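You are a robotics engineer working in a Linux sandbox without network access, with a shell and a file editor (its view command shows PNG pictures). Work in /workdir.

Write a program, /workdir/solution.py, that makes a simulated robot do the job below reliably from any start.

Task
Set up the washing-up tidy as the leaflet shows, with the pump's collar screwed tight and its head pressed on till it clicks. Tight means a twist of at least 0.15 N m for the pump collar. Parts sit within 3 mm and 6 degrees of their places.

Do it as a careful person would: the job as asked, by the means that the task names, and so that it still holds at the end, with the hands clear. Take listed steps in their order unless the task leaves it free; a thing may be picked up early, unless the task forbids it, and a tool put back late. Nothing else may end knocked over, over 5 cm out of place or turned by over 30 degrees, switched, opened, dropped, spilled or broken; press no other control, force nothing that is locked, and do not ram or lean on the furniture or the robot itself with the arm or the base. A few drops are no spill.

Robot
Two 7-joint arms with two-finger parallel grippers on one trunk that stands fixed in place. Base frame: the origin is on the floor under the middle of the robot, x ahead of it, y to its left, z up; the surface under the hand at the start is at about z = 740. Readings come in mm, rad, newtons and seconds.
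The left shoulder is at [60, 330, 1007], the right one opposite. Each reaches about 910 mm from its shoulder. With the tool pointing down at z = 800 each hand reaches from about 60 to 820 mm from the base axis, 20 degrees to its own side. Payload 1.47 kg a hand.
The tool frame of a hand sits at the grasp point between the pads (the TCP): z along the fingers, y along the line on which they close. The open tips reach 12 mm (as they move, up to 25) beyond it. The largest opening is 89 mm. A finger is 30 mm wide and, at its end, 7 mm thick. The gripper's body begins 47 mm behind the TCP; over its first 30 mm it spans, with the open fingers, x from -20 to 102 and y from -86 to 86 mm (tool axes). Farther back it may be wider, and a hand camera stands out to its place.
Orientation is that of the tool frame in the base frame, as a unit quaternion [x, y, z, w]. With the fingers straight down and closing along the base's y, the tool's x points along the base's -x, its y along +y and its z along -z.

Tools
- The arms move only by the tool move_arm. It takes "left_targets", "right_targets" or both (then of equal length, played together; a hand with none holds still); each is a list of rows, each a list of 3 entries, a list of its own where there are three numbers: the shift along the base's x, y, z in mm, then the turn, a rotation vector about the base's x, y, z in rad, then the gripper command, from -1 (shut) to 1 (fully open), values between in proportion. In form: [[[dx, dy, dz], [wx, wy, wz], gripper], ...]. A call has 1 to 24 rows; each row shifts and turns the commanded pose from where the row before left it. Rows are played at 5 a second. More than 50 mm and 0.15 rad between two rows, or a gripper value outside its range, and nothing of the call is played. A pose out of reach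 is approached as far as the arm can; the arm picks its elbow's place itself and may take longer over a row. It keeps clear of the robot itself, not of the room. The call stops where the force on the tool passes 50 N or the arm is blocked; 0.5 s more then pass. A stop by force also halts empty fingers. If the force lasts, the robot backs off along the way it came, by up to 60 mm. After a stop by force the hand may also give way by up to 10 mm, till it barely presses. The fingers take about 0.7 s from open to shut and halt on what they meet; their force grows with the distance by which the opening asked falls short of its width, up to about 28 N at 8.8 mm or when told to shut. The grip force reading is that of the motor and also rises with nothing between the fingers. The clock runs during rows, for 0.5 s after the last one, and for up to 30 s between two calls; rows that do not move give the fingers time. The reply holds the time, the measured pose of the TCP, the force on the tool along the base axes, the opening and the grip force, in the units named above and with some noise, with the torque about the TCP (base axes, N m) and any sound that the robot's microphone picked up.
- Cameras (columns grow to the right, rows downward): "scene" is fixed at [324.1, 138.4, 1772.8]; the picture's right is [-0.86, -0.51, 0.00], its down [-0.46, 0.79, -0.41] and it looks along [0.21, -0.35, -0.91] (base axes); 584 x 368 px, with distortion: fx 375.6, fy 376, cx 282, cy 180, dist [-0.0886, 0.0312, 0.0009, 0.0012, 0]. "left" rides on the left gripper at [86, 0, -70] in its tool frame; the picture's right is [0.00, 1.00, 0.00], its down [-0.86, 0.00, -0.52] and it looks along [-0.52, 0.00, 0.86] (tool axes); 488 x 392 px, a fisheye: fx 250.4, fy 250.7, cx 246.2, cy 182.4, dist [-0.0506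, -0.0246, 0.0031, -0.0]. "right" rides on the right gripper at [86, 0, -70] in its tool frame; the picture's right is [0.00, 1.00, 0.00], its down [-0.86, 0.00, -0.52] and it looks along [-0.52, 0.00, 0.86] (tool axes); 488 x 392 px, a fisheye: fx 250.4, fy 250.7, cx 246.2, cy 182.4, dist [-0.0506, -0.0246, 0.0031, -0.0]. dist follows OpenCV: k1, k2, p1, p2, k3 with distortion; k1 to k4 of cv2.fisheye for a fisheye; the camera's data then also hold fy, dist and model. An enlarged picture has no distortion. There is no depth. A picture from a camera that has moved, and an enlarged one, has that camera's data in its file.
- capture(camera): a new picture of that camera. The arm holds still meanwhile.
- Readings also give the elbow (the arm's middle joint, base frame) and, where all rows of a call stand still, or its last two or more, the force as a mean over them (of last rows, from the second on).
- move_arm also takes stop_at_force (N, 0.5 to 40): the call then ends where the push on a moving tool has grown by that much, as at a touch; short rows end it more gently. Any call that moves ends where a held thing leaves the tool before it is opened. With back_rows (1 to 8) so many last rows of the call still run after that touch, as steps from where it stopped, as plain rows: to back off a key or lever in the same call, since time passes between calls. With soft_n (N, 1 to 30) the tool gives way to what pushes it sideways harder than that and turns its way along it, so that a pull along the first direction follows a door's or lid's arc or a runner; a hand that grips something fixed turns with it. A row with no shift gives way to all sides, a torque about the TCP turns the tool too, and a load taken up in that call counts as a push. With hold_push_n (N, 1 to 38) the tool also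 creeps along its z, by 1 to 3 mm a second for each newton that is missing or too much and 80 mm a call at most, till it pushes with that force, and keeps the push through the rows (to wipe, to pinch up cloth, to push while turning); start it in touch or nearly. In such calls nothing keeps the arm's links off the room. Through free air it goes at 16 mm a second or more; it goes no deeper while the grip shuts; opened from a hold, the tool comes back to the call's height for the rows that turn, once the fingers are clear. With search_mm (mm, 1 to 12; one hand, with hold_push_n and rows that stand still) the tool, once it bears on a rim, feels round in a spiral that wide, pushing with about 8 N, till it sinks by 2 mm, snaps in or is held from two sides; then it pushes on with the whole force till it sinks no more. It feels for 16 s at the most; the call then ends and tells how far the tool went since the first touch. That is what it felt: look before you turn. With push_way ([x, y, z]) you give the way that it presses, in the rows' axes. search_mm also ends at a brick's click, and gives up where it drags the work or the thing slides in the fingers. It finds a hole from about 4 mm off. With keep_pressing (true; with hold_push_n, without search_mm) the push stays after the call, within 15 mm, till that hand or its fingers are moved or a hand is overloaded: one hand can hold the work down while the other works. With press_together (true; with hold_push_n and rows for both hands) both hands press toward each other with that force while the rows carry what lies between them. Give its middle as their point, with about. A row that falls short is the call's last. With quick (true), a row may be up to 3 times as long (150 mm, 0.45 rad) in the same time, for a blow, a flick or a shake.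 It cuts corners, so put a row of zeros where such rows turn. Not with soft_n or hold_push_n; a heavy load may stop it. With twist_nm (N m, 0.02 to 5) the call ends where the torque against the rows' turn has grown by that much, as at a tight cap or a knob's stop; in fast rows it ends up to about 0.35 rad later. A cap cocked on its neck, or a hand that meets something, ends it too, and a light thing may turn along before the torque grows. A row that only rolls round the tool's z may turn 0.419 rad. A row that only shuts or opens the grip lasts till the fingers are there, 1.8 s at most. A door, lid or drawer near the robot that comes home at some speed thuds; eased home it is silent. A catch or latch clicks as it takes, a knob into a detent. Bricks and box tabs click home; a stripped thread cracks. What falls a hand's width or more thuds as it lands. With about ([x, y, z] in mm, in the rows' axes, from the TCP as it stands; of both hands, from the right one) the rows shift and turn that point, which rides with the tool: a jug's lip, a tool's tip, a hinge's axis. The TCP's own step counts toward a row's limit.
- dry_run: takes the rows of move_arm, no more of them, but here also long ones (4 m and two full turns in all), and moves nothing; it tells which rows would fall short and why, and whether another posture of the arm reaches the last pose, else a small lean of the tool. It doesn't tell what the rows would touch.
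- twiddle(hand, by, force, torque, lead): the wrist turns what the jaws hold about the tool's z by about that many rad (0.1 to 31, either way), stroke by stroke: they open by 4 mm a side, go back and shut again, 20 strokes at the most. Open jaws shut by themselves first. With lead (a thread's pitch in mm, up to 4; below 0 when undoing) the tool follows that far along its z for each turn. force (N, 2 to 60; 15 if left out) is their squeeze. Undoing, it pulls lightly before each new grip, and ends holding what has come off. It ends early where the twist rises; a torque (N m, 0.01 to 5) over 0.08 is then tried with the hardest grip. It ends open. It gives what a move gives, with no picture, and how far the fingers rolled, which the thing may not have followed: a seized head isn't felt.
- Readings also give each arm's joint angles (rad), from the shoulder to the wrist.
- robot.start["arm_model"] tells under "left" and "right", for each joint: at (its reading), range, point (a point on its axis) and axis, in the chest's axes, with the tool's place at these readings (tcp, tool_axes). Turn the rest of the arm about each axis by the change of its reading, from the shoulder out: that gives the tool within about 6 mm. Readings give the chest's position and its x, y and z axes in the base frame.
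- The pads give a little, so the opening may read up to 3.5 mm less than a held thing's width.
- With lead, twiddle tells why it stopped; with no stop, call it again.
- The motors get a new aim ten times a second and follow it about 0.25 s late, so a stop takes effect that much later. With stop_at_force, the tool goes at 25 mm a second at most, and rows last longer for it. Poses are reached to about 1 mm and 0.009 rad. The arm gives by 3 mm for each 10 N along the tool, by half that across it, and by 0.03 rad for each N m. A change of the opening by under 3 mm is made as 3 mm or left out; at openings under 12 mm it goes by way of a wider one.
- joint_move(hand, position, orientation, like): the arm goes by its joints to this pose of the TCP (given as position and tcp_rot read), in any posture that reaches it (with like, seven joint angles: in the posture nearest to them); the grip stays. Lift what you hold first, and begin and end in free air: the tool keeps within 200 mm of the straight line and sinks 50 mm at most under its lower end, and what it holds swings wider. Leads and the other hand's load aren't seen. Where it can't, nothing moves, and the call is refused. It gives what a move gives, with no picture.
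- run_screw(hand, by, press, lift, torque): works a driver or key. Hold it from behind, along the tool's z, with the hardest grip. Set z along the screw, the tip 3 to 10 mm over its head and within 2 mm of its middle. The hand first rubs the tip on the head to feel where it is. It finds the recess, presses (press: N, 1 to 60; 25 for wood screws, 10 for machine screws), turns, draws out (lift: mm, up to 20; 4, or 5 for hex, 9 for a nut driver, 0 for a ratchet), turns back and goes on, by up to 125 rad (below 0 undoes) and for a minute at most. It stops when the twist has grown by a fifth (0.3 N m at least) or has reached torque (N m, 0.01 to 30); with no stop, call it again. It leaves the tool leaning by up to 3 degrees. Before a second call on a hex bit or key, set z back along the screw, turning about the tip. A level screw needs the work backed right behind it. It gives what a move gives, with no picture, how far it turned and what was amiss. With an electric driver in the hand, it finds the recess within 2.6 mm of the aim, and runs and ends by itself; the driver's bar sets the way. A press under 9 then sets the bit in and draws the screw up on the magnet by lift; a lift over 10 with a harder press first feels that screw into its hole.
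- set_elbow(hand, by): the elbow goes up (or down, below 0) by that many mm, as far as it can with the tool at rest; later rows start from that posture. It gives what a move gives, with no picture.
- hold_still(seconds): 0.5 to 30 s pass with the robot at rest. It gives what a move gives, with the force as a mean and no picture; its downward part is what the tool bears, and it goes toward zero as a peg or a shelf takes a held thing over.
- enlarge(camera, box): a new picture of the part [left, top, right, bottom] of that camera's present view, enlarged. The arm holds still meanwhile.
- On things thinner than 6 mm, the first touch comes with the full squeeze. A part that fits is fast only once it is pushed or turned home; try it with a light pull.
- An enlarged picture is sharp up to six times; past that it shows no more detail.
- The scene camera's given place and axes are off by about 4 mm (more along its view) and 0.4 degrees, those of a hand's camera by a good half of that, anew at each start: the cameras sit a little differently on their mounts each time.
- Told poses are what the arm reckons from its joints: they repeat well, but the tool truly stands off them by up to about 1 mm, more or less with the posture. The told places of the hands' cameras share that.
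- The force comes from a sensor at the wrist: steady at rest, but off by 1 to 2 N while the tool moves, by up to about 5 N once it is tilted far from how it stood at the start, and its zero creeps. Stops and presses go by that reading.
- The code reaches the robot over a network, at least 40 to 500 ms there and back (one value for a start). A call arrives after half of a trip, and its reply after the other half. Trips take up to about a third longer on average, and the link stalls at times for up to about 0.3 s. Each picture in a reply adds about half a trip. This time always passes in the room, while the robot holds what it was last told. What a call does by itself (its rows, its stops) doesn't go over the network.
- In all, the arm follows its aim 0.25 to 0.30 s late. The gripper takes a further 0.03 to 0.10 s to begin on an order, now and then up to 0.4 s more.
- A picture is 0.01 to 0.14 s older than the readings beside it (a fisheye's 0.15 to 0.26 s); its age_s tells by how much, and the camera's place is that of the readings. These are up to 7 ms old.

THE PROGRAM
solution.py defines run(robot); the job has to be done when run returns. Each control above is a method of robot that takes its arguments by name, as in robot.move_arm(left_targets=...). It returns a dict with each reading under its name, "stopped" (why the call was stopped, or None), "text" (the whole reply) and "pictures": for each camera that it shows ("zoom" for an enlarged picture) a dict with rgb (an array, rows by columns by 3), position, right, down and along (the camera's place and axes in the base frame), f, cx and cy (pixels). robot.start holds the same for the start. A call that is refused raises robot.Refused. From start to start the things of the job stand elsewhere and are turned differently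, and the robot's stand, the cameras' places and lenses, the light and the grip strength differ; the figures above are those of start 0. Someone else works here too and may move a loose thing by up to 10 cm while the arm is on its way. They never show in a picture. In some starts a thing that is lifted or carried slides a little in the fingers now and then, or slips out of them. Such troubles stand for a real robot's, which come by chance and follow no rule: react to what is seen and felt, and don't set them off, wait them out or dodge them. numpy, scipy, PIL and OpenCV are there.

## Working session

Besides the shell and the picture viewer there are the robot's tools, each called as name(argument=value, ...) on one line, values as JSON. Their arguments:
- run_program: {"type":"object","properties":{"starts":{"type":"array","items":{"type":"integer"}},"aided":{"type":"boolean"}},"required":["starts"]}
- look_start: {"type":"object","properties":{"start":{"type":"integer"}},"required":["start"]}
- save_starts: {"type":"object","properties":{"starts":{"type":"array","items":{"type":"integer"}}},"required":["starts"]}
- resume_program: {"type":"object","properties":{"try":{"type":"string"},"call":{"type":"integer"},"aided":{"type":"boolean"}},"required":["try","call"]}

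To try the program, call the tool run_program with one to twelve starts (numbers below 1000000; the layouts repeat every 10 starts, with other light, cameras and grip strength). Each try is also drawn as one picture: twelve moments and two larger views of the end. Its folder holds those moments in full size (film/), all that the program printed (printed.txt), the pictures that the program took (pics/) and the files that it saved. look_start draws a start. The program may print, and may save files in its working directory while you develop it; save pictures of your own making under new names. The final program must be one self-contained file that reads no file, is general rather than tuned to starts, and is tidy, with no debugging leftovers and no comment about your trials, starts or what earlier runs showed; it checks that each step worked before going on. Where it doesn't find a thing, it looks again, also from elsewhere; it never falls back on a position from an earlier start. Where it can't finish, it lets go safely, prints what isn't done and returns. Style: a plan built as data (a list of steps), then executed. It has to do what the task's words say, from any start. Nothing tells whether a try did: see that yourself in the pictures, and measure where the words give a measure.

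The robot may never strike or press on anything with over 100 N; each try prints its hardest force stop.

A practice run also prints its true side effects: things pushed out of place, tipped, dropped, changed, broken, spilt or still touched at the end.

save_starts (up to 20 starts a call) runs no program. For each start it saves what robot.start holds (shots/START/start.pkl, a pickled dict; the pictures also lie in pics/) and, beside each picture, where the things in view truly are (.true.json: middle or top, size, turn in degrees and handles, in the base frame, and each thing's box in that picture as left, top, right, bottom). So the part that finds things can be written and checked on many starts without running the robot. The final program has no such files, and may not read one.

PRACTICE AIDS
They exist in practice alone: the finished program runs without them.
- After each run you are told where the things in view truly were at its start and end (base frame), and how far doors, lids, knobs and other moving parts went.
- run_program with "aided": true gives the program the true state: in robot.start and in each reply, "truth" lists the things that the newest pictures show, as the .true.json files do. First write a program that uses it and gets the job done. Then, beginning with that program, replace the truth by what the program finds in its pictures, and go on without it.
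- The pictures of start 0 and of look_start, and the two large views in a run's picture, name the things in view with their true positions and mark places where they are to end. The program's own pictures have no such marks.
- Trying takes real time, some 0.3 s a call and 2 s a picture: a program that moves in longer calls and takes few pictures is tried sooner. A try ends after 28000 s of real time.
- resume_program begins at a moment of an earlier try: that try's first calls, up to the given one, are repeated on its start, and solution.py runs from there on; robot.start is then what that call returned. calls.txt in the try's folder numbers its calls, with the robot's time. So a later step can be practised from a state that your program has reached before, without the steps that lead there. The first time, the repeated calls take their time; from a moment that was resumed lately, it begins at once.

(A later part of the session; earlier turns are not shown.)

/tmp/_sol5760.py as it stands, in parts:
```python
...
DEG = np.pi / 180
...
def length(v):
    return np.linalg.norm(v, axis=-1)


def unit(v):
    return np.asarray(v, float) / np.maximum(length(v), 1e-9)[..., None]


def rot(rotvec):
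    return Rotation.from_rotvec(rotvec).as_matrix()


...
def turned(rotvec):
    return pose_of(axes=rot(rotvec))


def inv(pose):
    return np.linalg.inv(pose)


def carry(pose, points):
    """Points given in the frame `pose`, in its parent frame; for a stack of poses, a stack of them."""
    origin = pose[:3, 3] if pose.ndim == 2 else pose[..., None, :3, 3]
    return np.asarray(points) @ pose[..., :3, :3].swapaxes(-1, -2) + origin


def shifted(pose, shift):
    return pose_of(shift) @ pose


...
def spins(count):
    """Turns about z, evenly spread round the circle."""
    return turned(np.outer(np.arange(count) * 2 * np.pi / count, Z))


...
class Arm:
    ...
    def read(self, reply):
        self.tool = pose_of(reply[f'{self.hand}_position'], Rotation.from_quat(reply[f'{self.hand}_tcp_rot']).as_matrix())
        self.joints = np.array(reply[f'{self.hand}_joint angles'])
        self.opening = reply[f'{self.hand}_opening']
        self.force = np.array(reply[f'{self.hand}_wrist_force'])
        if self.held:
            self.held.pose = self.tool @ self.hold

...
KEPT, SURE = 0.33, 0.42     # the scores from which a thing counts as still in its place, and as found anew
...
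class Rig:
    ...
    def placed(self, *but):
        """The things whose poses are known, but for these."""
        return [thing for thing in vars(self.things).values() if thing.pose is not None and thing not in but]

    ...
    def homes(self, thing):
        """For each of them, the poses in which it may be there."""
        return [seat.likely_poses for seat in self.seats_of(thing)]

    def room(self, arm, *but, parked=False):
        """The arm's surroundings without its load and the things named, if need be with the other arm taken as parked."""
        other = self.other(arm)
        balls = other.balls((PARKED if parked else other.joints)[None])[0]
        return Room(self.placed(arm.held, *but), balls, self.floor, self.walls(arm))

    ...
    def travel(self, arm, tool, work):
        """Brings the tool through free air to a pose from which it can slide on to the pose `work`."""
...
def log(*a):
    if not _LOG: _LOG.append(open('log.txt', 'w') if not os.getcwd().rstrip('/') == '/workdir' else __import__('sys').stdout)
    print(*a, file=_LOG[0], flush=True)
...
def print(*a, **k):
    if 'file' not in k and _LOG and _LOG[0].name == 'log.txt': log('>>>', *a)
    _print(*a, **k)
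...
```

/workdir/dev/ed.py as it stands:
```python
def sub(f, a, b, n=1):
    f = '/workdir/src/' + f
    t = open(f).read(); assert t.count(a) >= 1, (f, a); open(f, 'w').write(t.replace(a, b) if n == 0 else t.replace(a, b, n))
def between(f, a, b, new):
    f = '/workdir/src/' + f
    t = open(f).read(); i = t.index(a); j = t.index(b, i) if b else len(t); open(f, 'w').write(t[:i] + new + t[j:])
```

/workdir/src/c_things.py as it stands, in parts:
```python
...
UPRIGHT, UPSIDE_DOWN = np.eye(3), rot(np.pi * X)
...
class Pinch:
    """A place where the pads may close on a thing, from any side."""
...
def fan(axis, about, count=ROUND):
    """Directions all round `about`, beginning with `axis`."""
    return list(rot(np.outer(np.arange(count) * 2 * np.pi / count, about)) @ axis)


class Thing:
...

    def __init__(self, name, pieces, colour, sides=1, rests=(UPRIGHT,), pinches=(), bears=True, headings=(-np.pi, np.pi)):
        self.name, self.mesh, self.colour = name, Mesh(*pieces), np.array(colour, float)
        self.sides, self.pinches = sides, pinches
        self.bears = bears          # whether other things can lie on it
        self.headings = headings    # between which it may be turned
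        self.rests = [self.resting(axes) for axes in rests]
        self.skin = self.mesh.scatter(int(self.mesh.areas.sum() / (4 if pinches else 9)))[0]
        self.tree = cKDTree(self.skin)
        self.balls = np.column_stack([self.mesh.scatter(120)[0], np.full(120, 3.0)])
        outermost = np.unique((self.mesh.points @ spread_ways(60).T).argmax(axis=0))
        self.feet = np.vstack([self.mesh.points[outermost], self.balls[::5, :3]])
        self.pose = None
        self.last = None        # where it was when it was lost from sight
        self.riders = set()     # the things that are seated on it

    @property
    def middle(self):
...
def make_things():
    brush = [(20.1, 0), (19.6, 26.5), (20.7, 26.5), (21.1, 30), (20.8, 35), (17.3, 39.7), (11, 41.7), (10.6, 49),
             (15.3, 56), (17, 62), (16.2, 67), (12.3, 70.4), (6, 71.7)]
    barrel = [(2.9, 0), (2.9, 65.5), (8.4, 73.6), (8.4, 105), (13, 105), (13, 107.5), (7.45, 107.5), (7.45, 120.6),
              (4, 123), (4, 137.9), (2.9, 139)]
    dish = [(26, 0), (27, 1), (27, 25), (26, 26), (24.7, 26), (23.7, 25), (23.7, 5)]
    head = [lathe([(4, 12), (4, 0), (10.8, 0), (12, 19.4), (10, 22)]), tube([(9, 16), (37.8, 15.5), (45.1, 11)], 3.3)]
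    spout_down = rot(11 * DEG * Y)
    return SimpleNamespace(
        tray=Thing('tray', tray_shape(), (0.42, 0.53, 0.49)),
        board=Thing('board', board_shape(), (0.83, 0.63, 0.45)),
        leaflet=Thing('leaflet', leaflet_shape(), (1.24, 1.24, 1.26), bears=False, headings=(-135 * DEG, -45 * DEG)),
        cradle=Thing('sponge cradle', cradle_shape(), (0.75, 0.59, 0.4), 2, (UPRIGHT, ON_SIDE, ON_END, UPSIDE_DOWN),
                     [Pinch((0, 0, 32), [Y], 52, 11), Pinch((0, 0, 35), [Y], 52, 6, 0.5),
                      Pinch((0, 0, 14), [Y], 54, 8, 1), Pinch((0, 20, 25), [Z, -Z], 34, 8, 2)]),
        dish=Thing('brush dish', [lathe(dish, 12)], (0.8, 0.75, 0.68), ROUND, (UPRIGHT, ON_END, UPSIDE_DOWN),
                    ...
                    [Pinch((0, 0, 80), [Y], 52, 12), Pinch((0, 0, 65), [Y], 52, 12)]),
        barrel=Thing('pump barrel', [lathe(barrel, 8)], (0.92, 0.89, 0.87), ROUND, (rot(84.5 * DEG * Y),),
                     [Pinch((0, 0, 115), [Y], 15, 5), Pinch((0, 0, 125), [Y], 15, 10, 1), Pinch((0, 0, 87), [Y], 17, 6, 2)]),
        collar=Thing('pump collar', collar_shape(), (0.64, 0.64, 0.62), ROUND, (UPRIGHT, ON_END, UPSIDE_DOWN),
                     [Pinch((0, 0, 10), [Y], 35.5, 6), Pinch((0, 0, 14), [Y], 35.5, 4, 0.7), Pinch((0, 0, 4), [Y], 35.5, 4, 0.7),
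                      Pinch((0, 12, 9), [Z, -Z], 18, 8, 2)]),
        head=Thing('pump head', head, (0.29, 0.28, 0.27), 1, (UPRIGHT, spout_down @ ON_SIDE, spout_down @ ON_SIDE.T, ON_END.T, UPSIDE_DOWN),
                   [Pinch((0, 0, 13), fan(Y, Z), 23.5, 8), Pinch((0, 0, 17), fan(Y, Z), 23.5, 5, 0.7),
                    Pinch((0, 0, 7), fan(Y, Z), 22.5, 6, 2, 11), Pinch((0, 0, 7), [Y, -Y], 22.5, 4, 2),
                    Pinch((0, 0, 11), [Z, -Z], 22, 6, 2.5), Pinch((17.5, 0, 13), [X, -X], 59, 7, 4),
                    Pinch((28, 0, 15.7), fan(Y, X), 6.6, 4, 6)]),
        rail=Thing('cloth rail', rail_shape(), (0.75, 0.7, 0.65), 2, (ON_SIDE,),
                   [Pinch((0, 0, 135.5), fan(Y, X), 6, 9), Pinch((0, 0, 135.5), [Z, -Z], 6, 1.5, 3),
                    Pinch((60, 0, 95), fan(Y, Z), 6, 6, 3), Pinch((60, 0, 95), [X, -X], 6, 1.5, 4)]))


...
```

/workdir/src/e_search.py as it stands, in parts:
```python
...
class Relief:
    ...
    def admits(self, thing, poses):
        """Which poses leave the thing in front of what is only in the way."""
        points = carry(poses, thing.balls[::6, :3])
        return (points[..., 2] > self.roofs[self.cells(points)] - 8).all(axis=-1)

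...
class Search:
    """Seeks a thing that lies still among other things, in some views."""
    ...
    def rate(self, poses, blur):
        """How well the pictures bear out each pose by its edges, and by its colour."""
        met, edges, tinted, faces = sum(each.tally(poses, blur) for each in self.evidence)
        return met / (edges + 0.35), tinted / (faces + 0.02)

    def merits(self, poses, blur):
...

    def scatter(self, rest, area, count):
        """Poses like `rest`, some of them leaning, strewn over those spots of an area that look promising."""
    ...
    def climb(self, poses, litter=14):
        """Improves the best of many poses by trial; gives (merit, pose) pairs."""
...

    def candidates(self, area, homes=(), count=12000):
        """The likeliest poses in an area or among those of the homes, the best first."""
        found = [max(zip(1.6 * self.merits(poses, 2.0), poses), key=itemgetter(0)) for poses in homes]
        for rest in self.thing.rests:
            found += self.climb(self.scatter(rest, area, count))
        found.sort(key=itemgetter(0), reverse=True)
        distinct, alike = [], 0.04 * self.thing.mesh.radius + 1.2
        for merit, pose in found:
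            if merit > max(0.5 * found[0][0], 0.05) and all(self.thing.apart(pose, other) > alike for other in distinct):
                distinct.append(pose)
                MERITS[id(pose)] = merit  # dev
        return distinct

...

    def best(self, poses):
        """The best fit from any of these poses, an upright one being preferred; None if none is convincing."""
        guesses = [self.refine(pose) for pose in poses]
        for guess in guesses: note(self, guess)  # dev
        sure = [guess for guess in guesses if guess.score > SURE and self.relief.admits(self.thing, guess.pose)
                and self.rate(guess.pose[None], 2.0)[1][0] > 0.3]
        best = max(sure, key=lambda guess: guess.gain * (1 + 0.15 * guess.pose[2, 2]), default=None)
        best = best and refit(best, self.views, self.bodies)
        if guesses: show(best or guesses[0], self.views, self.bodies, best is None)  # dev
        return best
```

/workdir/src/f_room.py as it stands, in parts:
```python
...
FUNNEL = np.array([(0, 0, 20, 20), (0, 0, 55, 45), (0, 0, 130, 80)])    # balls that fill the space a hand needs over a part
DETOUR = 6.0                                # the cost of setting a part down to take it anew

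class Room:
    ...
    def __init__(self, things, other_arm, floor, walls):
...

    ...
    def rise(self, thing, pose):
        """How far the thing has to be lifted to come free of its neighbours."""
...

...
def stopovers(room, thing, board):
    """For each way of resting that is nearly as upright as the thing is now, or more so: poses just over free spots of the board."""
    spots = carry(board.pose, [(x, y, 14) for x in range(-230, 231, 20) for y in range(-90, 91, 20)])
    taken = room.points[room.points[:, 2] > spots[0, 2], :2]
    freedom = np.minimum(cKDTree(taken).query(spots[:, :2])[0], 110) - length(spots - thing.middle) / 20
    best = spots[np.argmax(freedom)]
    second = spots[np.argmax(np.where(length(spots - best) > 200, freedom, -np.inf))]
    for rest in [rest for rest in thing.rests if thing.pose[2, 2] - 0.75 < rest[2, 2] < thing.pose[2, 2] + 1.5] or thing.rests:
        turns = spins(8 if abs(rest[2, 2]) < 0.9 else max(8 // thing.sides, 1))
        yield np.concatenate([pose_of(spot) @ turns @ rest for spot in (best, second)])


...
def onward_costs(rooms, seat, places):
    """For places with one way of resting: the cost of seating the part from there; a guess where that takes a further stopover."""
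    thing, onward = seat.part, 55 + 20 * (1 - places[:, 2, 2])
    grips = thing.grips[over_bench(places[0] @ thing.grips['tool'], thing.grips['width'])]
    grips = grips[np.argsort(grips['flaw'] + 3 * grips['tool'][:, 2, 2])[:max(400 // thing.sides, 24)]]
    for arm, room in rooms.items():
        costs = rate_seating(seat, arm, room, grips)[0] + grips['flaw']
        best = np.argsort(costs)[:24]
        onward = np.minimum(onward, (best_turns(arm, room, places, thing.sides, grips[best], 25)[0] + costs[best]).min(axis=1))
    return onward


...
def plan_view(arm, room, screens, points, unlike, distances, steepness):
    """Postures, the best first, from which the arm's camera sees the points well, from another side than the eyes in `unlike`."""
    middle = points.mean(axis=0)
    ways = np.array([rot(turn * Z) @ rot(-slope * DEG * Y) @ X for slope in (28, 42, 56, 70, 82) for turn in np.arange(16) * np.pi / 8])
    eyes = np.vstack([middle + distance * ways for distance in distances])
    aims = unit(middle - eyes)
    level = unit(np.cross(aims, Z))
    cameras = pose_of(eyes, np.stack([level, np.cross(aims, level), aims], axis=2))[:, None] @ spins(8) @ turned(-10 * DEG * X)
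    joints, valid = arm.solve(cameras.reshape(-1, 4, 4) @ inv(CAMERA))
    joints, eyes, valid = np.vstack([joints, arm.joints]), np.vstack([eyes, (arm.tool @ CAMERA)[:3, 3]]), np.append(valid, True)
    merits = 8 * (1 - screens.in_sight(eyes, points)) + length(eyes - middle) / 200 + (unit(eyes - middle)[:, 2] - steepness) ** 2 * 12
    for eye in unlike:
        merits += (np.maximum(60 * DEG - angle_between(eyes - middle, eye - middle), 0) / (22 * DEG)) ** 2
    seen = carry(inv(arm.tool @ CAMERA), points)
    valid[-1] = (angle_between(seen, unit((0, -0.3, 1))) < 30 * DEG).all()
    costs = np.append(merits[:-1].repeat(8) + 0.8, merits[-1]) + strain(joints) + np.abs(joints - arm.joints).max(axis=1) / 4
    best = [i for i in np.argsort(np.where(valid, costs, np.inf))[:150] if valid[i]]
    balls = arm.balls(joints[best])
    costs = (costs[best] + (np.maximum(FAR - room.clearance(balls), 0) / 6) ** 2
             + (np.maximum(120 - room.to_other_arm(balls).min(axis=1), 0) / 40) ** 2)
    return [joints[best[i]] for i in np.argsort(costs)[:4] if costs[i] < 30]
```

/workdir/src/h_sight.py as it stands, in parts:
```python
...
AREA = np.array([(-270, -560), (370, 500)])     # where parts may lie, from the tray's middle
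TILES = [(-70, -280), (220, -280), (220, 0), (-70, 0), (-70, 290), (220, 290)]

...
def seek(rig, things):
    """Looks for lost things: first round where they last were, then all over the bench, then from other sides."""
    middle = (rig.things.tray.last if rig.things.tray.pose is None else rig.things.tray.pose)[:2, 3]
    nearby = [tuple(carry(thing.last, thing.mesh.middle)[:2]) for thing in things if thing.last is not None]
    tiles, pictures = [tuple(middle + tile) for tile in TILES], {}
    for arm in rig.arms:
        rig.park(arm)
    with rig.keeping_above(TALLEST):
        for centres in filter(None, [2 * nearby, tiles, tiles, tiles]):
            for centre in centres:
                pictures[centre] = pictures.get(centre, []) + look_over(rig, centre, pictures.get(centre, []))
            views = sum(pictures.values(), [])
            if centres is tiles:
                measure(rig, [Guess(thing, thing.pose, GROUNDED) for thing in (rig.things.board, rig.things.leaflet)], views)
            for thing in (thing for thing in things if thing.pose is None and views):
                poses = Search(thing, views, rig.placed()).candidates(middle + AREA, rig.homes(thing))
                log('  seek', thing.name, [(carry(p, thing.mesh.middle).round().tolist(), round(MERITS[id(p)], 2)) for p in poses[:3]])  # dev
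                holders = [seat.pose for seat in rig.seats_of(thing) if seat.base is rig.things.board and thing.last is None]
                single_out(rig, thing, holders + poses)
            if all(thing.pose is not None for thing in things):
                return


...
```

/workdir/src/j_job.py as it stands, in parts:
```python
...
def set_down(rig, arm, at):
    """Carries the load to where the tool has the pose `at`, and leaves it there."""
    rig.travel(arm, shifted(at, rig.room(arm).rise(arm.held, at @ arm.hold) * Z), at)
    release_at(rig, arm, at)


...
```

```bash
cd /workdir; sed -n '/STEP 9/,/STEP 10/p' runs/020_start22/log.txt | cut -c1-230; echo; sed -n '/STEP 9/,$p' runs/020_start21/log.txt | cut -c1-230 | head -70
```

```text
STEP 9 stand the cloth rail in its holes call 619 t 1196.5 cpu 223
  move cloth rail right cost 0.4 w 6 flaw 0.0 seat | tilt 9 az 95 cam -90 -> tilt 8 az -90 cam 90 at [ 598. -124.  759.] up [0. 0. 1.]
   [94] cloth rail mid [703.8 -92.5 811.9] tilt 4.8 yaw -89.7 score 0.69 [0.57 0.8 ] share [0.69 0.91] moved 12.5 {t4 s0.66 g244 c0.68 | t5 s0.67 g261 c0.79}
   changed [  1.13   4.85 -11.52   0.06  -0.     0.  ]
  move cloth rail right cost 0.3 w 6 flaw 0.0 seat | tilt 5 az 99 cam -90 -> tilt 0 az 135 cam -90 at [ 598. -124.  759.] up [0. 0. 1.]
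   [95] cloth rail mid [704.2 -92.9 820. ] tilt 0.6 yaw -89.9 score 0.67 [0.6  0.75] share [0.64 0.84] moved 8.1 {t4 s0.61 g226 c0.86 | t0 s0.67 g282 c0.82}
   changed [ 0.38 -0.41  8.13 -0.07 -0.01 -0.  ]
  move cloth rail right cost 0.3 w 6 flaw 0.0 seat | tilt 8 az 89 cam -90 -> tilt 8 az -90 cam 90 at [ 598. -124.  759.] up [0. 0. 1.]
   [96] cloth rail mid [704.5 -98.6 824. ] tilt 1.1 yaw -90.0 score 0.68 [0.6  0.75] share [0.67 0.93] moved 7.0 {t11 s0.62 g238 c0.74 | t1 s0.67 g259 c0.78 | t27 s0.22 g3 c0.89}
   changed [ 0.27 -5.76  3.98  0.01  0.   -0.  ]
  move cloth rail right cost 0.3 w 6 flaw 0.0 seat | tilt 9 az 90 cam -90 -> tilt 8 az -90 cam 90 at [ 598. -124.  759.] up [0. 0. 1.]
   [97] cloth rail mid [ 704.7 -100.6  825.7] tilt 0.8 yaw -90.0 score 0.71 [0.63 0.8 ] share [0.7  0.92] moved 2.6 {t1 s0.69 g254 c0.64 | t1 s0.69 g273 c0.81 | t160 s0.22 g-2 c0.81}
   gripped 6.0 of 6.0 off [ 0.3 -0.1 -0.4] force [ 0.6 -0.5  1.2]
   [98] cloth rail mid [704.2 -97.8 878.4] tilt 2.9 yaw 90.3 score 0.80 [0.9  0.74] share [0.72 0.74] moved 4.0 
  move cloth rail right cost 0.4 w 6 flaw 0.0 seat | tilt 7 az 88 cam -90 -> tilt 10 az -94 cam 90 at [ 598. -124.  759.] up [0. 0. 1.]
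   DROP cloth rail from [ 709. -102.  896.]
>>> stand the cloth rail in its holes: the cloth rail was let fall by the test
  seek cloth rail [([907.0, -64.0, 784.0], np.float64(0.34)), ([897.0, 29.0, 799.0], np.float64(0.34)), ([876.0, -92.0, 753.0], np.float64(0.33))]
   [99] BAD cloth rail mid [910.8 -64.4 784.5] tilt 91.0 yaw -16.9 score 0.14 [0.16 0.12] share [1. 1.] moved -1.0 {t91 s0.14 g-95 c0.93 | t90 s0.32 g133 c0.92 | t83 s0.20 g-22 c0.91 | t93 s0.31 g110 c0.91 | t90 s0.27 g72 c0.92}
   [100] BAD cloth rail mid [892.9  24.7 804.7] tilt 58.4 yaw -59.5 score 0.07 [0.06 0.08] share [1. 1.] moved -1.0 {t58 s0.07 g-156 c0.86 | t131 s0.24 g20 c0.93 | t94 s0.25 g37 c0.88 | t74 s0.24 g42 c0.89 | t90 s0.27 g64 c0.88}
   [101] BAD cloth rail mid [882.8 -94.9 750.3] tilt 90.1 yaw 90.1 score 0.21 [0.22 0.2 ] share [1. 1.] moved -1.0 {t90 s0.21 g-12 c0.93 | t102 s0.19 g-25 c0.92 | t106 s0.27 g24 c0.91 | t90 s0.20 g-22 c0.90 | t90 s0.25 g42 c0.92}
   [102] board mid [584.8 -87.7 766.8] tilt 0.1 yaw -89.8 score 0.66 [0.55 0.56 0.94 0.5  0.67 0.69 0.72 0.74] share [0.48 0.42 0.2  0.19 0.63 0.92 0.47 0.46] moved 0.4 
   [103] leaflet mid [ 857.2 -367.   873.7] tilt 0.7 yaw -89.9 score 0.62 [0.72 0.65 0.   0.67 0.6  0.   0.   0.51] share [0.2  0.19 0.   0.52 0.26 0.03 0.   0.09] moved 3.6 
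  seek cloth rail [([859.0, -94.0, 754.0], np.float64(0.26)), ([793.0, -90.0, 745.0], np.float64(0.26)), ([791.0, -94.0, 755.0], np.float64(0.26))]
   [104] BAD cloth rail mid [857.5 -98.1 747.9] tilt 88.6 yaw 88.2 score 0.20 [0.23 0.18] share [1. 1.] moved -1.0 {t89 s0.20 g-27 c0.90 | t104 s0.22 g-10 c0.88 | t71 s0.21 g-25 c0.88 | t85 s0.21 g-23 c0.88 | t91 s0.24 g29 c0.88}
   [105] cloth rail mid [ 790.6 -104.1  784.2] tilt 55.8 yaw 68.9 score 0.56 [0.65 0.49] share [0.9  0.92] moved -1.0 {t90 s0.21 g-5 c0.81 | t96 s0.30 g98 c0.80 | t57 s0.48 g341 c0.80 | t119 s0.28 g64 c0.87 | t90 s0.26 g50 c0.88}
   [106] BAD cloth rail mid [923.  -97.4 746.6] tilt 90.0 yaw 90.3 score 0.28 [0.31 0.26] share [1. 1.] moved -1.0 {t90 s0.28 g92 c0.86 | t90 s0.31 g138 c0.83 | t90 s0.33 g164 c0.85 | t90 s0.33 g157 c0.85 | t93 s0.29 g3 c0.87}
  move cloth rail right cost 21.5 w 6 flaw 3.0 seat | tilt 45 az 83 cam -173 -> tilt 60 az 60 cam -120 at [ 598. -124.  759.] up [0. 0. 1.]
   [107] cloth rail mid [ 789.8 -101.5  785.9] tilt 55.7 yaw -110.7 score 0.56 [0.56 0.59] share [0.99 0.88] moved 3.2 {t56 s0.57 g453 c0.79 | t119 s0.34 g130 c0.82 | t82 s0.33 g151 c0.77 | t111 s0.27 g60 c0.88 | t105 s0.23 g3 c0.
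   gripped 6.0 of 6.0 off [ 0.6 -0.1 -0.2] force [ 0.8 -0.2  0.7]
   [108] cloth rail mid [ 789.1 -101.7  841.3] tilt 55.7 yaw -110.6 score 0.61 [0.53 0.73] share [0.87 0.76] moved 0.4 
  move cloth rail right cost 15.7 w 6 flaw 3.0 seat | tilt 46 az 83 cam -172 -> tilt 60 az 60 cam -120 at [ 598. -124.  759.] up [0. 0. 1.]
   [109] cloth rail mid [ 599.4 -123.5  852.4] tilt 0.4 yaw -89.8 score 0.70 [0.71 0.71] share [0.91 0.76] moved 1.4 
   [110] tray mid [560.8 -88.8 761.9] tilt 0.2 yaw -89.8 score 0.70 [0.66 0.78] share [0.34 0.43] moved 0.3 
   miss [ -2.   -0.1 -24.3   0.1   0.4  -0. ]
   bears at [0.9 0.2 0.4 0.1 0.  0.1] force [ 0.5 -0.4  1.4]
   [111] cloth rail mid [ 598.6 -123.2  828.7] tilt 0.1 yaw -89.6 score 0.70 [0.67 0.76] share [0.91 0.75] moved 0.2 
   [112] tray mid [560.8 -88.6 762.1] tilt 0.2 yaw -89.8 score 0.69 [0.67 0.74] share [0.35 0.54] moved 0.3 
   seated miss [-0.6 -0.2 -0.4  0.  -0.1 -0.2] True
STEP 10 check that all still sits call 728 t 1379.2 cpu 265

STEP 9 stand the cloth rail in its holes call 545 t 974.6 cpu 173
  move cloth rail right cost 1.1 w 6 flaw 0.0 seat | tilt 15 az 0 cam 90 -> tilt 15 az -0 cam 90 at [599. -25. 759.] up [0. 0. 1.]
   [84] cloth rail mid [704.8   0.8 822.8] tilt 0.3 yaw -89.6 score 0.67 [0.84 0.52] share [0.74 0.71] moved 0.4 {t0 s0.67 g347 c0.73 | t0 s0.67 g349 c0.72}
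   gripped 6.0 of 6.0 off [-0.2  0.2  0.1] force [ 0.2 -0.2 -0.4]
   [85] cloth rail mid [704.2   0.4 879.6] tilt 0.2 yaw -89.4 score 0.69 [0.78 0.6 ] share [0.9  0.59] moved 1.8 
  move cloth rail right cost 1.0 w 6 flaw 0.0 seat | tilt 15 az 2 cam 91 -> tilt 15 az 2 cam 90 at [599. -25. 759.] up [0. 0. 1.]
   DROP cloth rail from [662.  -8. 879.]
>>> stand the cloth rail in its holes: the cloth rail was let fall by the test
  seek cloth rail [([687.0, -522.0, 783.0], np.float64(0.34)), ([630.0, -504.0, 786.0], np.float64(0.28)), ([672.0, -524.0, 781.0], np.float64(0.26))]
   [86] cloth rail mid [ 685.1 -546.7  782.5] tilt 132.0 yaw -0.4 score 0.44 [0.23 0.67] share [1. 1.] moved -1.0 {t79 s0.26 g4 c0.91 | t131 s0.43 g172 c0.91 | t117 s0.35 g114 c0.87 | t96 s0.30 g100 c0.91 | t127 s0.38 g125 c0.93}
   [87] BAD cloth rail mid [ 634.8 -507.6  786.7] tilt 115.7 yaw 23.8 score 0.19 [0.31 0.07] share [1. 1.] moved -1.0 {t116 s0.19 g-70 c0.88 | t90 s0.38 g165 c0.90 | t120 s0.29 g68 c0.90 | t94 s0.32 g98 c0.89 | t120 s0.32 g88 c0.8
   [88] BAD cloth rail mid [ 626.1 -544.6  765.9] tilt 89.4 yaw 90.7 score 0.33 [0.38 0.29] share [1. 1.] moved -1.0 {t89 s0.33 g124 c0.89 | t90 s0.35 g141 c0.89 | t89 s0.34 g133 c0.90 | t90 s0.36 g145 c0.89 | t104 s0.24 g-7 c0.89
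  move cloth rail right cost 1.6 w 0 flaw 0.0 drag | tilt 18 az -0 cam 61 -> tilt 18 az -0 cam 61 at [ 686. -465.  829.] up [-0.  -0.7 -0.7]
   [89] BAD cloth rail mid [ 695.7 -550.3  782.3] tilt 134.2 yaw 2.3 score 0.31 [0.18 0.48] share [1.   0.86] moved 11.2 {t134 s0.31 g76 c0.94 | t93 s0.19 g-34 c0.95 | t119 s0.32 g99 c0.90 | t55 s0.34 g42 c0.94 | t94 s0.25 g19 c0.
>>> stand the cloth rail in its holes: the cloth rail is not where it was
  seek cloth rail [([578.0, -540.0, 801.0], np.float64(0.24)), ([757.0, -536.0, 808.0], np.float64(0.21)), ([687.0, -543.0, 787.0], np.float64(0.2))]
   [90] cloth rail mid [ 617.  -543.3  768.5] tilt 121.3 yaw 0.4 score 0.56 [0.72 0.42] share [1. 1.] moved -1.0 {t107 s0.29 g28 c0.91 | t121 s0.51 g228 c0.92 | t121 s0.55 g267 c0.93 | t95 s0.33 g68 c0.92 | t121 s0.53 g250 c0.92}
   [91] BAD cloth rail mid [ 754.5 -541.   801.7] tilt 77.0 yaw -118.1 score 0.30 [0.25 0.36] share [0.87 0.88] moved -1.0 {t77 s0.30 g63 c0.87 | t88 s0.27 g55 c0.92 | t140 s0.35 g93 c0.89 | t110 s0.19 g-29 c0.89 | t127 s0.36 g101
   [92] cloth rail mid [ 679.  -554.7  788.3] tilt 140.6 yaw 0.2 score 0.54 [0.48 0.61] share [1. 1.] moved -1.0 {t98 s0.36 g139 c0.94 | t89 s0.42 g168 c0.94 | t141 s0.52 g261 c0.91 | t124 s0.34 g94 c0.91 | t106 s0.36 g93 c0.93}
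  move cloth rail right cost 1.3 w 0 flaw 0.0 drag | tilt 18 az -0 cam 61 -> tilt 18 az -0 cam 61 at [ 628. -456.  804.] up [ 0.  -0.9 -0.5]
   [93] BAD cloth rail mid [ 621.6 -547.7  770.6] tilt 125.5 yaw 2.3 score 0.37 [0.39 0.35] share [1.   0.29] moved 6.7 {t125 s0.37 g84 c0.92 | t124 s0.37 g79 c0.92 | t125 s0.32 g47 c0.93 | t104 s0.28 g24 c0.94 | t68 s0.26 g2 c0.9
>>> stand the cloth rail in its holes: the cloth rail is not where it was
  seek cloth rail [([715.0, -282.0, 812.0], np.float64(0.26)), ([704.0, -552.0, 799.0], np.float64(0.25)), ([785.0, -551.0, 813.0], np.float64(0.24))]
   [94] cloth rail mid [ 700.1 -290.1  782.4] tilt 91.2 yaw 4.5 score 0.56 [0.89 0.23] share [1.   0.94] moved -1.0 {t74 s0.14 g-83 c0.85 | t124 s0.48 g146 c0.89 | t91 s0.56 g223 c0.87 | t93 s0.54 g170 c0.83 | t79 s0.45 g106 c0.77
   [95] cloth rail mid [ 719.5 -545.2  785.1] tilt 133.0 yaw 2.1 score 0.44 [0.28 0.62] share [1. 1.] moved -1.0 {t146 s0.33 g105 c0.92 | t133 s0.44 g178 c0.93 | t121 s0.36 g137 c0.87 | t82 s0.31 g70 c0.85 | t77 s0.30 g53 c0.92}
   [96] BAD cloth rail mid [ 790.3 -548.7  808.6] tilt 126.5 yaw -30.9 score 0.21 [0.06 0.35] share [0.82 0.91] moved -1.0 {t127 s0.21 g-29 c0.89 | t132 s0.24 g-19 c0.88 | t119 s0.18 g-27 c0.87 | t105 s0.18 g-32 c0.89 | t106 s0.22
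  move cloth rail right cost 17.4 w 6 flaw 3.0 seat | tilt 45 az 66 cam -68 -> tilt 52 az 60 cam 60 at [599. -25. 759.] up [0. 0. 1.]
   [97] cloth rail mid [ 685.2 -309.   808.2] tilt 101.7 yaw 159.4 score 0.60 [0.84 0.37] share [0.95 0.88] moved 35.3 {t88 s0.37 g166 c0.74 | t5 s0.41 g16 c0.73 | t133 s0.61 g310 c0.85 | t58 s0.29 g40 c0.83 | t103 s0.58 g295 c0.8
   changed [-14.91 -18.93  25.82   1.75   0.1    2.19]
  move cloth rail right cost 12.9 w 6 flaw 3.0 seat | tilt 66 az -88 cam 48 -> tilt 38 az 120 cam 120 at [599. -25. 759.] up [0. 0. 1.]
   [98] BAD cloth rail mid [ 692.8 -309.9  806.2] tilt 101.5 yaw 162.8 score 0.19 [0.16 0.24] share [1. 1.] moved 7.9 {t102 s0.19 g-35 c0.82 | t69 s0.29 g98 c0.86 | t79 s0.34 g153 c0.88 | t90 s0.14 g-111 c0.77 | t80 s0.15 g-99 c0.
>>> stand the cloth rail in its holes: the cloth rail is not where it was
  seek cloth rail [([910.0, 110.0, 779.0], np.float64(0.39)), ([905.0, 282.0, 782.0], np.float64(0.38)), ([914.0, 106.0, 779.0], np.float64(0.36))]
   [99] BAD cloth rail mid [917.  108.5 782.1] tilt 113.3 yaw 69.7 score 0.14 [0.09 0.18] share [0.99 1.  ] moved -1.0 {t113 s0.14 g-105 c0.90 | t129 s0.37 g102 c0.92 | t90 s0.36 g120 c0.93 | t87 s0.35 g112 c0.94 | t115 s0.36 g131
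   [100] BAD cloth rail mid [904.8 284.9 786. ] tilt 67.2 yaw -114.9 score 0.08 [0.06 0.1 ] share [0.94 1.  ] moved -1.0 {t67 s0.08 g-167 c0.86 | t119 s0.42 g122 c0.91 | t123 s0.37 g117 c0.91 | t95 s0.39 g138 c0.90 | t119 s0.39 g1
   [101] cloth rail mid [ 673.8 -549.1  784.3] tilt 134.6 yaw -0.9 score 0.50 [0.59 0.39] share [0.95 0.69] moved -1.0 {t135 s0.42 g157 c0.90 | t134 s0.48 g180 c0.92 | t94 s0.37 g142 c0.90 | t118 s0.31 g86 c0.89 | t129 s0.35 g63 c
  move cloth rail right cost 2.1 w 0 flaw 0.0 drag | tilt 18 az -30 cam 31 -> tilt 18 az -30 cam 31 at [ 718. -457.  833.] up [-0.  -0.7 -0.7]
   [102] cloth rail mid [ 686.  -555.9  791. ] tilt 90.4 yaw 89.4 score 0.53 [0.31 0.74] share [0.85 0.93] moved 15.5 {t134 s0.43 g183 c0.94 | t90 s0.53 g262 c0.93 | t134 s0.43 g161 c0.94 | t131 s0.32 g86 c0.93 | t97 s0.30 g81 c0.
  move cloth rail right cost 31.9 w 6 flaw 3.0 seat | tilt 22 az -112 cam -3 -> tilt 82 az 105 cam 105 at [599. -25. 759.] up [0. 0. 1.]
   [103] BAD cloth rail mid [ 685.7 -559.4  791.4] tilt 89.6 yaw 91.0 score 0.34 [0.37 0.33] share [0.88 0.97] moved 3.5 {t90 s0.34 g138 c0.90 | t86 s0.38 g129 c0.91 | t47 s0.33 g68 c0.91 | t89 s0.38 g149 c0.92 | t96 s0.30 g42 c0.
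>>> stand the cloth rail in its holes: the cloth rail is not where it was
  seek cloth rail [([739.0, -441.0, 823.0], np.float64(0.29)), ([690.0, -559.0, 817.0], np.float64(0.28)), ([850.0, -554.0, 824.0], np.float64(0.26))]
   [104] BAD cloth rail mid [ 743.4 -438.3  816.3] tilt 129.4 yaw 104.5 score 0.16 [0.13 0.19] share [0.89 0.94] moved -1.0 {t129 s0.16 g-66 c0.73 | t99 s0.29 g49 c0.71 | t71 s0.19 g-51 c0.68 | t31 s0.20 g-35 c0.80 | t109 s0.20 g8
   [105] BAD cloth rail mid [ 685.7 -569.3  814.3] tilt 145.4 yaw -11.7 score 0.19 [0.08 0.31] share [0.97 1.  ] moved -1.0 {t145 s0.19 g-37 c0.83 | t104 s0.33 g90 c0.90 | t78 s0.33 g66 c0.92 | t90 s0.40 g165 c0.87 | t116 s0.31 g5
   [106] BAD cloth rail mid [ 848.8 -552.   825.9] tilt 61.0 yaw -129.5 score 0.18 [0.03 0.27] share [0.44 0.77] moved -1.0 {t61 s0.18 g-28 c0.80 | t135 s0.36 g67 c0.59 | t120 s0.20 g-11 c0.70 | t137 s0.20 g-6 c0.64 | t88 s0.23 g1
   [107] board mid [586.6  10.9 766.2] tilt 0.1 yaw -89.8 score 0.71 [0.   0.   0.61 0.78 0.64 0.98 0.76 0.66] share [0.   0.   0.39 0.4  0.62 0.19 0.57 0.41] moved 0.6 
   [108] leaflet mid [ 822.5 -310.3  871.3] tilt 0.3 yaw -88.1 score 0.64 [0.69 0.65 0.   0.69 0.6  0.   0.   0.  ] share [0.15 0.19 0.02 0.67 0.24 0.   0.   0.  ] moved 1.2 
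  seek cloth rail [([736.0, 5.0, 786.0], np.float64(0.24)), ([788.0, -49.0, 807.0], np.float64(0.23)), ([753.0, -8.0, 759.0], np.float64(0.23))]
   [109] cloth rail mid [745.2   3.5 777.6] tilt 123.2 yaw 90.1 score 0.62 [0.69 0.58] share [1. 1.] moved -1.0 {t123 s0.59 g495 c0.93 | t123 s0.58 g487 c0.92 | t57 s0.45 g294 c0.76 | t96 s0.40 g221 c0.78 | t95 s0.34 g165 c0.75}
  move cloth rail left cost 3.0 w 0 flaw 0.0 drag | tilt 18 az -30 cam -120 -> tilt 18 az -30 cam -120 at [758.  74. 815.] up [ 0.8  0.  -0.5]
   [110] cloth rail mid [745.6   7.  773. ] tilt 123.4 yaw 89.8 score 0.61 [0.73 0.42] share [0.97 0.49] moved 5.8 {t122 s0.57 g354 c0.83 | t133 s0.39 g143 c0.84 | t58 s0.53 g294 c0.70 | t98 s0.32 g94 c0.78 | t95 s0.35 g128 c0.78}
  move cloth rail left cost 1.5 w 0 flaw 0.0 drag | tilt 0 az 31 cam 120 -> tilt 0 az 31 cam 120 at [688.  67. 811.] up [ 0.8  0.  -0.6]
   [111] cloth rail mid [745.3   3.1 777.9] tilt 123.4 yaw 90.1 score 0.70 [0.75 0.63] share [0.99 0.58] moved 6.3 {t123 s0.70 g507 c0.95 | t125 s0.54 g335 c0.95 | t90 s0.58 g361 c0.78 | t140 s0.30 g72 c0.89 | t139 s0.28 g59 c0.82
  move cloth rail left cost 1.5 w 0 flaw 0.0 drag | tilt 0 az 15 cam 120 -> tilt 0 az 15 cam 120 at [687.  63. 816.] up [ 0.8  0.  -0.6]
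   [112] cloth rail mid [745.2   3.2 777.8] tilt 123.3 yaw 90.0 score 0.69 [0.74 0.65] share [0.99 0.62] moved 0.1 {t123 s0.70 g530 c0.94 | t89 s0.58 g377 c0.79 | t123 s0.70 g524 c0.94 | t134 s0.36 g57 c0.91 | t79 s0.37 g144 c0.75
   bears at [-0.2 -0.1 -9.2 -0.  -0.3  0.4] force [-0.3  0.3  1.2]
  seek cloth rail [([765.0, 12.0, 768.0], np.float64(0.29)), ([764.0, 8.0, 770.0], np.float64(0.28)), ([770.0, 5.0, 773.0], np.float64(0.26))]
   [113] cloth rail mid [769.4  13.  770.9] tilt 116.0 yaw 89.4 score 0.66 [0.77 0.57] share [1. 1.] moved -1.0 {t116 s0.65 g583 c0.91 | t116 s0.66 g588 c0.91 | t116 s0.65 g583 c0.91 | t92 s0.42 g241 c0.77 | t109 s0.40 g171 c0.79}
  move cloth rail left cost 2.0 w 0 flaw 0.0 drag | tilt 18 az -30 cam -91 -> tilt 18 az -30 cam -91 at [750.  56. 801.] up [ 0.9 -0.  -0.4]
   [114] cloth rail mid [768.6  12.6 772.3] tilt 115.8 yaw 89.1 score 0.70 [0.75 0.66] share [1.   0.91] moved 1.7 {t116 s0.69 g590 c0.92 | t116 s0.69 g590 c0.92 | t90 s0.50 g375 c0.83 | t115 s0.59 g469 c0.89 | t113 s0.48 g328 c0.
   bears at [ 0.5 -0.5 -7.7 -0.4  0.2  0.1] force [-0.1 -0.1  1.2]
  seek cloth rail [([761.0, 17.0, 757.0], np.float64(0.3)), ([831.0, -51.0, 788.0], np.float64(0.3)), ([774.0, 17.0, 787.0], np.float64(0.28))]
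   [115] cloth rail mid [772.7  13.6 770.6] tilt 115.5 yaw 88.8 score 0.60 [0.54 0.67] share [1.   0.97] moved -1.0 {t102 s0.28 g77 c0.85 | t117 s0.55 g441 c0.92 | t104 s0.39 g203 c0.83 | t112 s0.35 g158 c0.81 | t104 s0.36 g174 c0
  move cloth rail left cost 4.4 w 0 flaw 0.0 drag | tilt 18 az -30 cam -120 -> tilt 18 az -30 cam -120 at [749. 107. 800.] up [ 0.9 -0.  -0.4]
   [116] cloth rail mid [769.5  16.1 768.9] tilt 115.9 yaw 88.3 score 0.62 [0.64 0.62] share [0.87 0.65] moved 4.4 {t116 s0.62 g413 c0.93 | t115 s0.61 g384 c0.92 | t108 s0.49 g273 c0.87 | t114 s0.55 g345 c0.91 | t105 s0.45 g232 c0
  move cloth rail left cost 2.0 w 0 flaw 0.0 drag | tilt 18 az -30 cam 89 -> tilt 18 az -30 cam 89 at [750.  60. 799.] up [ 0.9 -0.  -0.4]
   [117] cloth rail mid [772.1  13.3 770.4] tilt 115.9 yaw 88.8 score 0.70 [0.76 0.65] share [0.99 0.82] moved 4.0 {t116 s0.67 g577 c0.92 | t116 s0.66 g567 c0.92 | t64 s0.57 g402 c0.75 | t91 s0.48 g309 c0.80 | t105 s0.36 g187 c0.8
>>> stand the cloth rail in its holes: the cloth rail does not get to its place
>>> Not done: stand the cloth rail in its holes; check that all still sits; check the spout; draw the hands back
END call 815 t 1450.5 cpu 263
```

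```bash
cd /workdir; cat > /tmp/scan.py <<'E'
import re,glob,numpy as np
n=0
for f in sorted(glob.glob('/workdir/runs/01[6-9]*/log.txt')+glob.glob('/workdir/runs/02*/log.txt')):
    for l in open(f):
        m=re.match(r'\s+\[(\d+)\] (?!BAD)(.*?) mid (\[.*?\]) tilt (\S+) yaw \S+ score (\S+) \[(.*?)\] share \[(.*?)\]',l)
        if m:
            s=np.array(m[6].split(),float); sh=np.array(m[7].split(),float); n+=1
            if len(s)==2 and ((s<0.42)&(sh>0.45)).any(): print(f.split('/')[3],m[1],m[2],m[3],m[4],m[5],s,sh,'{' in l)
print(n)
E
python3 /tmp/scan.py
```

```text
016_start1 9 sponge cradle [ 491.  -234.6  769.3] 0.0 0.46 [0.54 0.41] [1. 1.] True
016_start1 26 brush dish [ 490.2 -222.8  801.7] 87.0 0.59 [0.84 0.41] [0.67 0.87] False
017_start0 27 palm brush [ 763.6 -259.1  792.7] 79.1 0.50 [0.6  0.41] [0.89 0.82] False
017_start2 17 sponge cradle [ 465.9 -341.7  767.5] 0.0 0.43 [0.32 0.54] [0.94 1.  ] True
017_start2 26 sponge cradle [ 468.3 -340.8  767.5] 0.0 0.43 [0.31 0.56] [0.94 1.  ] True
017_start2 29 sponge cradle [ 468.8 -340.7  767.5] 0.0 0.43 [0.32 0.55] [0.95 1.  ] True
018_start0 27 palm brush [ 766.  -258.7  793.5] 71.7 0.44 [0.56 0.3 ] [0.92 0.79] False
018_start0 109 flask [ 801.5 -393.   765.9] 90.1 0.40 [0.83 0.29] [0.17 0.54] False
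018_start3 0 board [584.5 -42.  755.6] 0.2 0.50 [0.4  0.59] [0.83 1.  ] False
018_start3 13 pump collar [ 784.7 -197.9  760.6] 65.0 0.59 [0.37 0.79] [0.55 0.74] True
018_start3 32 palm brush [ 541.9 -123.   830. ] 1.6 0.50 [0.3  0.62] [0.51 0.91] False
020_start21 86 cloth rail [ 685.1 -546.7  782.5] 132.0 0.44 [0.23 0.67] [1. 1.] True
020_start21 94 cloth rail [ 700.1 -290.1  782.4] 91.2 0.56 [0.89 0.23] [1.   0.94] True
020_start21 95 cloth rail [ 719.5 -545.2  785.1] 133.0 0.44 [0.28 0.62] [1. 1.] True
020_start21 97 cloth rail [ 685.2 -309.   808.2] 101.7 0.60 [0.84 0.37] [0.95 0.88] True
020_start21 101 cloth rail [ 673.8 -549.1  784.3] 134.6 0.50 [0.59 0.39] [0.95 0.69] True
020_start21 102 cloth rail [ 686.  -555.9  791. ] 90.4 0.53 [0.31 0.74] [0.85 0.93] True
020_start28 46 palm brush [ 544.7 -212.1  831.2] 22.4 0.49 [0.34 0.69] [0.91 0.8 ] False
020_start28 104 pump head [518.2  90.3 781.9] 88.4 0.61 [0.41 0.76] [0.63 0.91] False
020_start28 113 pump head [518.4  91.8 782.5] 88.4 0.58 [0.4  0.73] [0.6  0.89] False
020_start28 115 pump head [518.5  91.1 783.4] 87.9 0.57 [0.4  0.71] [0.61 0.89] False
020_start28 129 pump head [517.7  90.9 783.9] 88.4 0.59 [0.38 0.75] [0.64 0.87] False
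020_start28 131 pump head [518.5  89.5 782.8] 88.5 0.58 [0.37 0.75] [0.63 0.89] False
020_start28 135 pump head [518.2  90.4 782.7] 88.3 0.58 [0.37 0.74] [0.62 0.89] False
1368
```

```bash
cd /workdir; cat > /tmp/e.py <<'E'
exec(open('/workdir/dev/ed.py').read())
c='c_things.py'
sub(c,"""    def __init__(self, name, pieces, colour, sides=1, rests=(UPRIGHT,), pinches=(), bears=True, headings=(-np.pi, np.pi)):""",
"""    def __init__(self, name, pieces, colour, sides=1, rests=(UPRIGHT,), pinches=(), bears=True, wiry=False, headings=(-np.pi, np.pi)):""")
sub(c,"""        self.headings = headings ""","""        self.wiry = wiry            # whether any straight edge may pass for it in a single picture
        self.headings = headings """)
sub(c,"""        self.riders = set()     # the things that are seated on it
""","""        self.riders = set()     # the things that are seated on it
        self.stopovers = 0      # how often it has been set down on its way
""")
sub(c,"spout_down = rot(11 * DEG * Y)","spout_down = rot(12.5 * DEG * Y)")
sub(c,"""Pinch((0, 0, 7), fan(Y, Z), 22.5, 6, 2, 11), Pinch((0, 0, 7), [Y, -Y], 22.5, 4, 2),""",
"""Pinch((0, 0, 5.5), fan(Y, Z), 22, 6, 2, 11), Pinch((0, 0, 7), [Y, -Y], 22.5, 4, 2),""")
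sub(c,"""Pinch((28, 0, 15.7), fan(Y, X), 6.6, 4, 6)]),""","""Pinch((29, 0, 15.7), fan(Y, X), 6.6, 10, 5), Pinch((28, 0, 15.7), fan(Y, X), 6.6, 4, 8)]),""")
sub(c,"""Pinch((60, 0, 95), fan(Y, Z), 6, 6, 3), Pinch((60, 0, 95), [X, -X], 6, 1.5, 4)]))""",
"""Pinch((60, 0, 95), fan(Y, Z), 6, 6, 3), Pinch((60, 0, 95), [X, -X], 6, 1.5, 4),
                    Pinch((60, 0, 55), fan(Y, Z, 8), 6, 6, 4), Pinch((60, 0, 20), fan(Y, Z, 8), 6, 6, 5)], wiry=True))""")
f='f_room.py'
sub(f,"""        turns = spins(8 if abs(rest[2, 2]) < 0.9 else max(8 // thing.sides, 1))
""","""        turns = spins(8 if abs(rest[2, 2]) < 0.9 else max(8 // thing.sides, 1)) @ turned(0.3 * thing.stopovers * Z)
""")
sub(f,"""    thing, onward = seat.part, 55 + 20 * (1 - places[:, 2, 2])
""","""    thing, onward, places = seat.part, 55 + 20 * (1 - places[:, 2, 2]), shifted(places, -(LEAVE + 1) * Z)
""")
sub(f,"(x, y, 14) for x","(x, y, 10 + LEAVE) for x")
sub(f,"""DETOUR = 6.0 ""","""LEAVE = 4.0                                 # a part may be let go this high over the board
DETOUR = 6.0 """)
sub(f,"""    for eye in unlike:
        merits +=""","""    thinness = np.linalg.inv(np.cov(points.T) + 4 * np.eye(3))
    face_on = np.sqrt((unit(eyes - middle) @ thinness * unit(eyes - middle)).sum(axis=1) / np.linalg.eigvalsh(thinness)[-1])
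    merits += (np.maximum(0.45 - face_on, 0) / 0.15) ** 2
    for eye in unlike:
        merits +=""")
j='j_job.py'
sub(j,"""    rig.travel(arm, shifted(at, rig.room(arm).rise(arm.held, at @ arm.hold) * Z), at)
""","""    rig.travel(arm, shifted(at, rig.room(arm).rise(arm.held, at @ arm.hold) * Z), at)
    arm.held.stopovers += 1
""")
e='e_search.py'
sub(e,"""        sure = [guess for guess in guesses if guess.score > SURE and self.relief.admits(self.thing, guess.pose)
                and self.rate(guess.pose[None], 2.0)[1][0] > 0.3]
        best = max(sure, key""","""        best = max(filter(self.convinces, guesses), key""")
sub(e,"""    def best(self, poses):""","""    def convinces(self, guess):
        """Whether a fit has the thing's edges and colour, in a place where it can be."""
        doubted = self.thing.wiry and (guess.scores < SURE)[guess.shares > 0.5].any()
        return (guess.score > SURE and not doubted and self.relief.admits(self.thing, guess.pose)
                and self.rate(guess.pose[None], 2.0)[1][0] > 0.3)

    def best(self, poses):""")
sub(e,"""    def candidates(self, area, homes=(), count=12000):
        \"\"\"The likeliest poses in an area or among those of the homes, the best first.\"\"\"
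        found = [max(zip(1.6 * self.merits(poses, 2.0), poses), key=itemgetter(0)) for poses in homes]
        for rest in self.thing.rests:
            found += self.climb(self.scatter(rest, area, count))
""","""    def candidates(self, area, homes=(), count=12000):
        \"\"\"The likeliest poses in an area or among those of the homes, the best first.\"\"\"
        found = [max(zip(1.6 * self.merits(poses, 2.0), poses), key=itemgetter(0)) for poses in homes]
        for rest in self.thing.rests:
            for merit, pose in self.climb(self.scatter(rest, area, count)):
                spot = carry(pose, self.thing.mesh.middle)[:2]
                if length(spot - np.clip(spot, *area)) < 30:
                    found.append((merit, pose))
""")
h='h_sight.py'
sub(h,"""                poses = Search(thing, views, rig.placed()).candidates(middle + AREA, rig.homes(thing))
""","""                area = middle + AREA + thing.mesh.radius * np.array([(0, 1), (-1, 0)])
                if centres is not tiles:
                    area = np.clip(np.add(nearby[0], [[-NEARBY], [NEARBY]]), *area)
                poses = Search(thing, views, rig.placed()).candidates(area, rig.homes(thing))
""")
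sub(h,"""TILES = [""","""NEARBY = 190                                    # a lost part is first sought this far round its last place
TILES = [""")
E
python3 /tmp/e.py; sed -n '/^def seek/,/^def need/p' src/h_sight.py
```

```text
def seek(rig, things):
    """Looks for lost things: first round where they last were, then all over the bench, then from other sides."""
    middle = (rig.things.tray.last if rig.things.tray.pose is None else rig.things.tray.pose)[:2, 3]
    nearby = [tuple(carry(thing.last, thing.mesh.middle)[:2]) for thing in things if thing.last is not None]
    tiles, pictures = [tuple(middle + tile) for tile in TILES], {}
    for arm in rig.arms:
        rig.park(arm)
    with rig.keeping_above(TALLEST):
        for centres in filter(None, [2 * nearby, tiles, tiles, tiles]):
            for centre in centres:
                pictures[centre] = pictures.get(centre, []) + look_over(rig, centre, pictures.get(centre, []))
            views = sum(pictures.values(), [])
            if centres is tiles:
                measure(rig, [Guess(thing, thing.pose, GROUNDED) for thing in (rig.things.board, rig.things.leaflet)], views)
            for thing in (thing for thing in things if thing.pose is None and views):
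                poses = Search(thing, views, rig.placed()).candidates(middle + AREA, rig.homes(thing))
                log('  seek', thing.name, [(carry(p, thing.mesh.middle).round().tolist(), round(MERITS[id(p)], 2)) for p in poses[:3]])  # dev
                holders = [seat.pose for seat in rig.seats_of(thing) if seat.base is rig.things.board and thing.last is None]
                single_out(rig, thing, holders + poses)
            if all(thing.pose is not None for thing in things):
                return


def need(rig, *things):  File "/tmp/e.py", line 44
    """Whether a fit has the thing's edges and colour, in a place where it can be."""
                                  ^
SyntaxError: unterminated string literal (detected at line 44)
```

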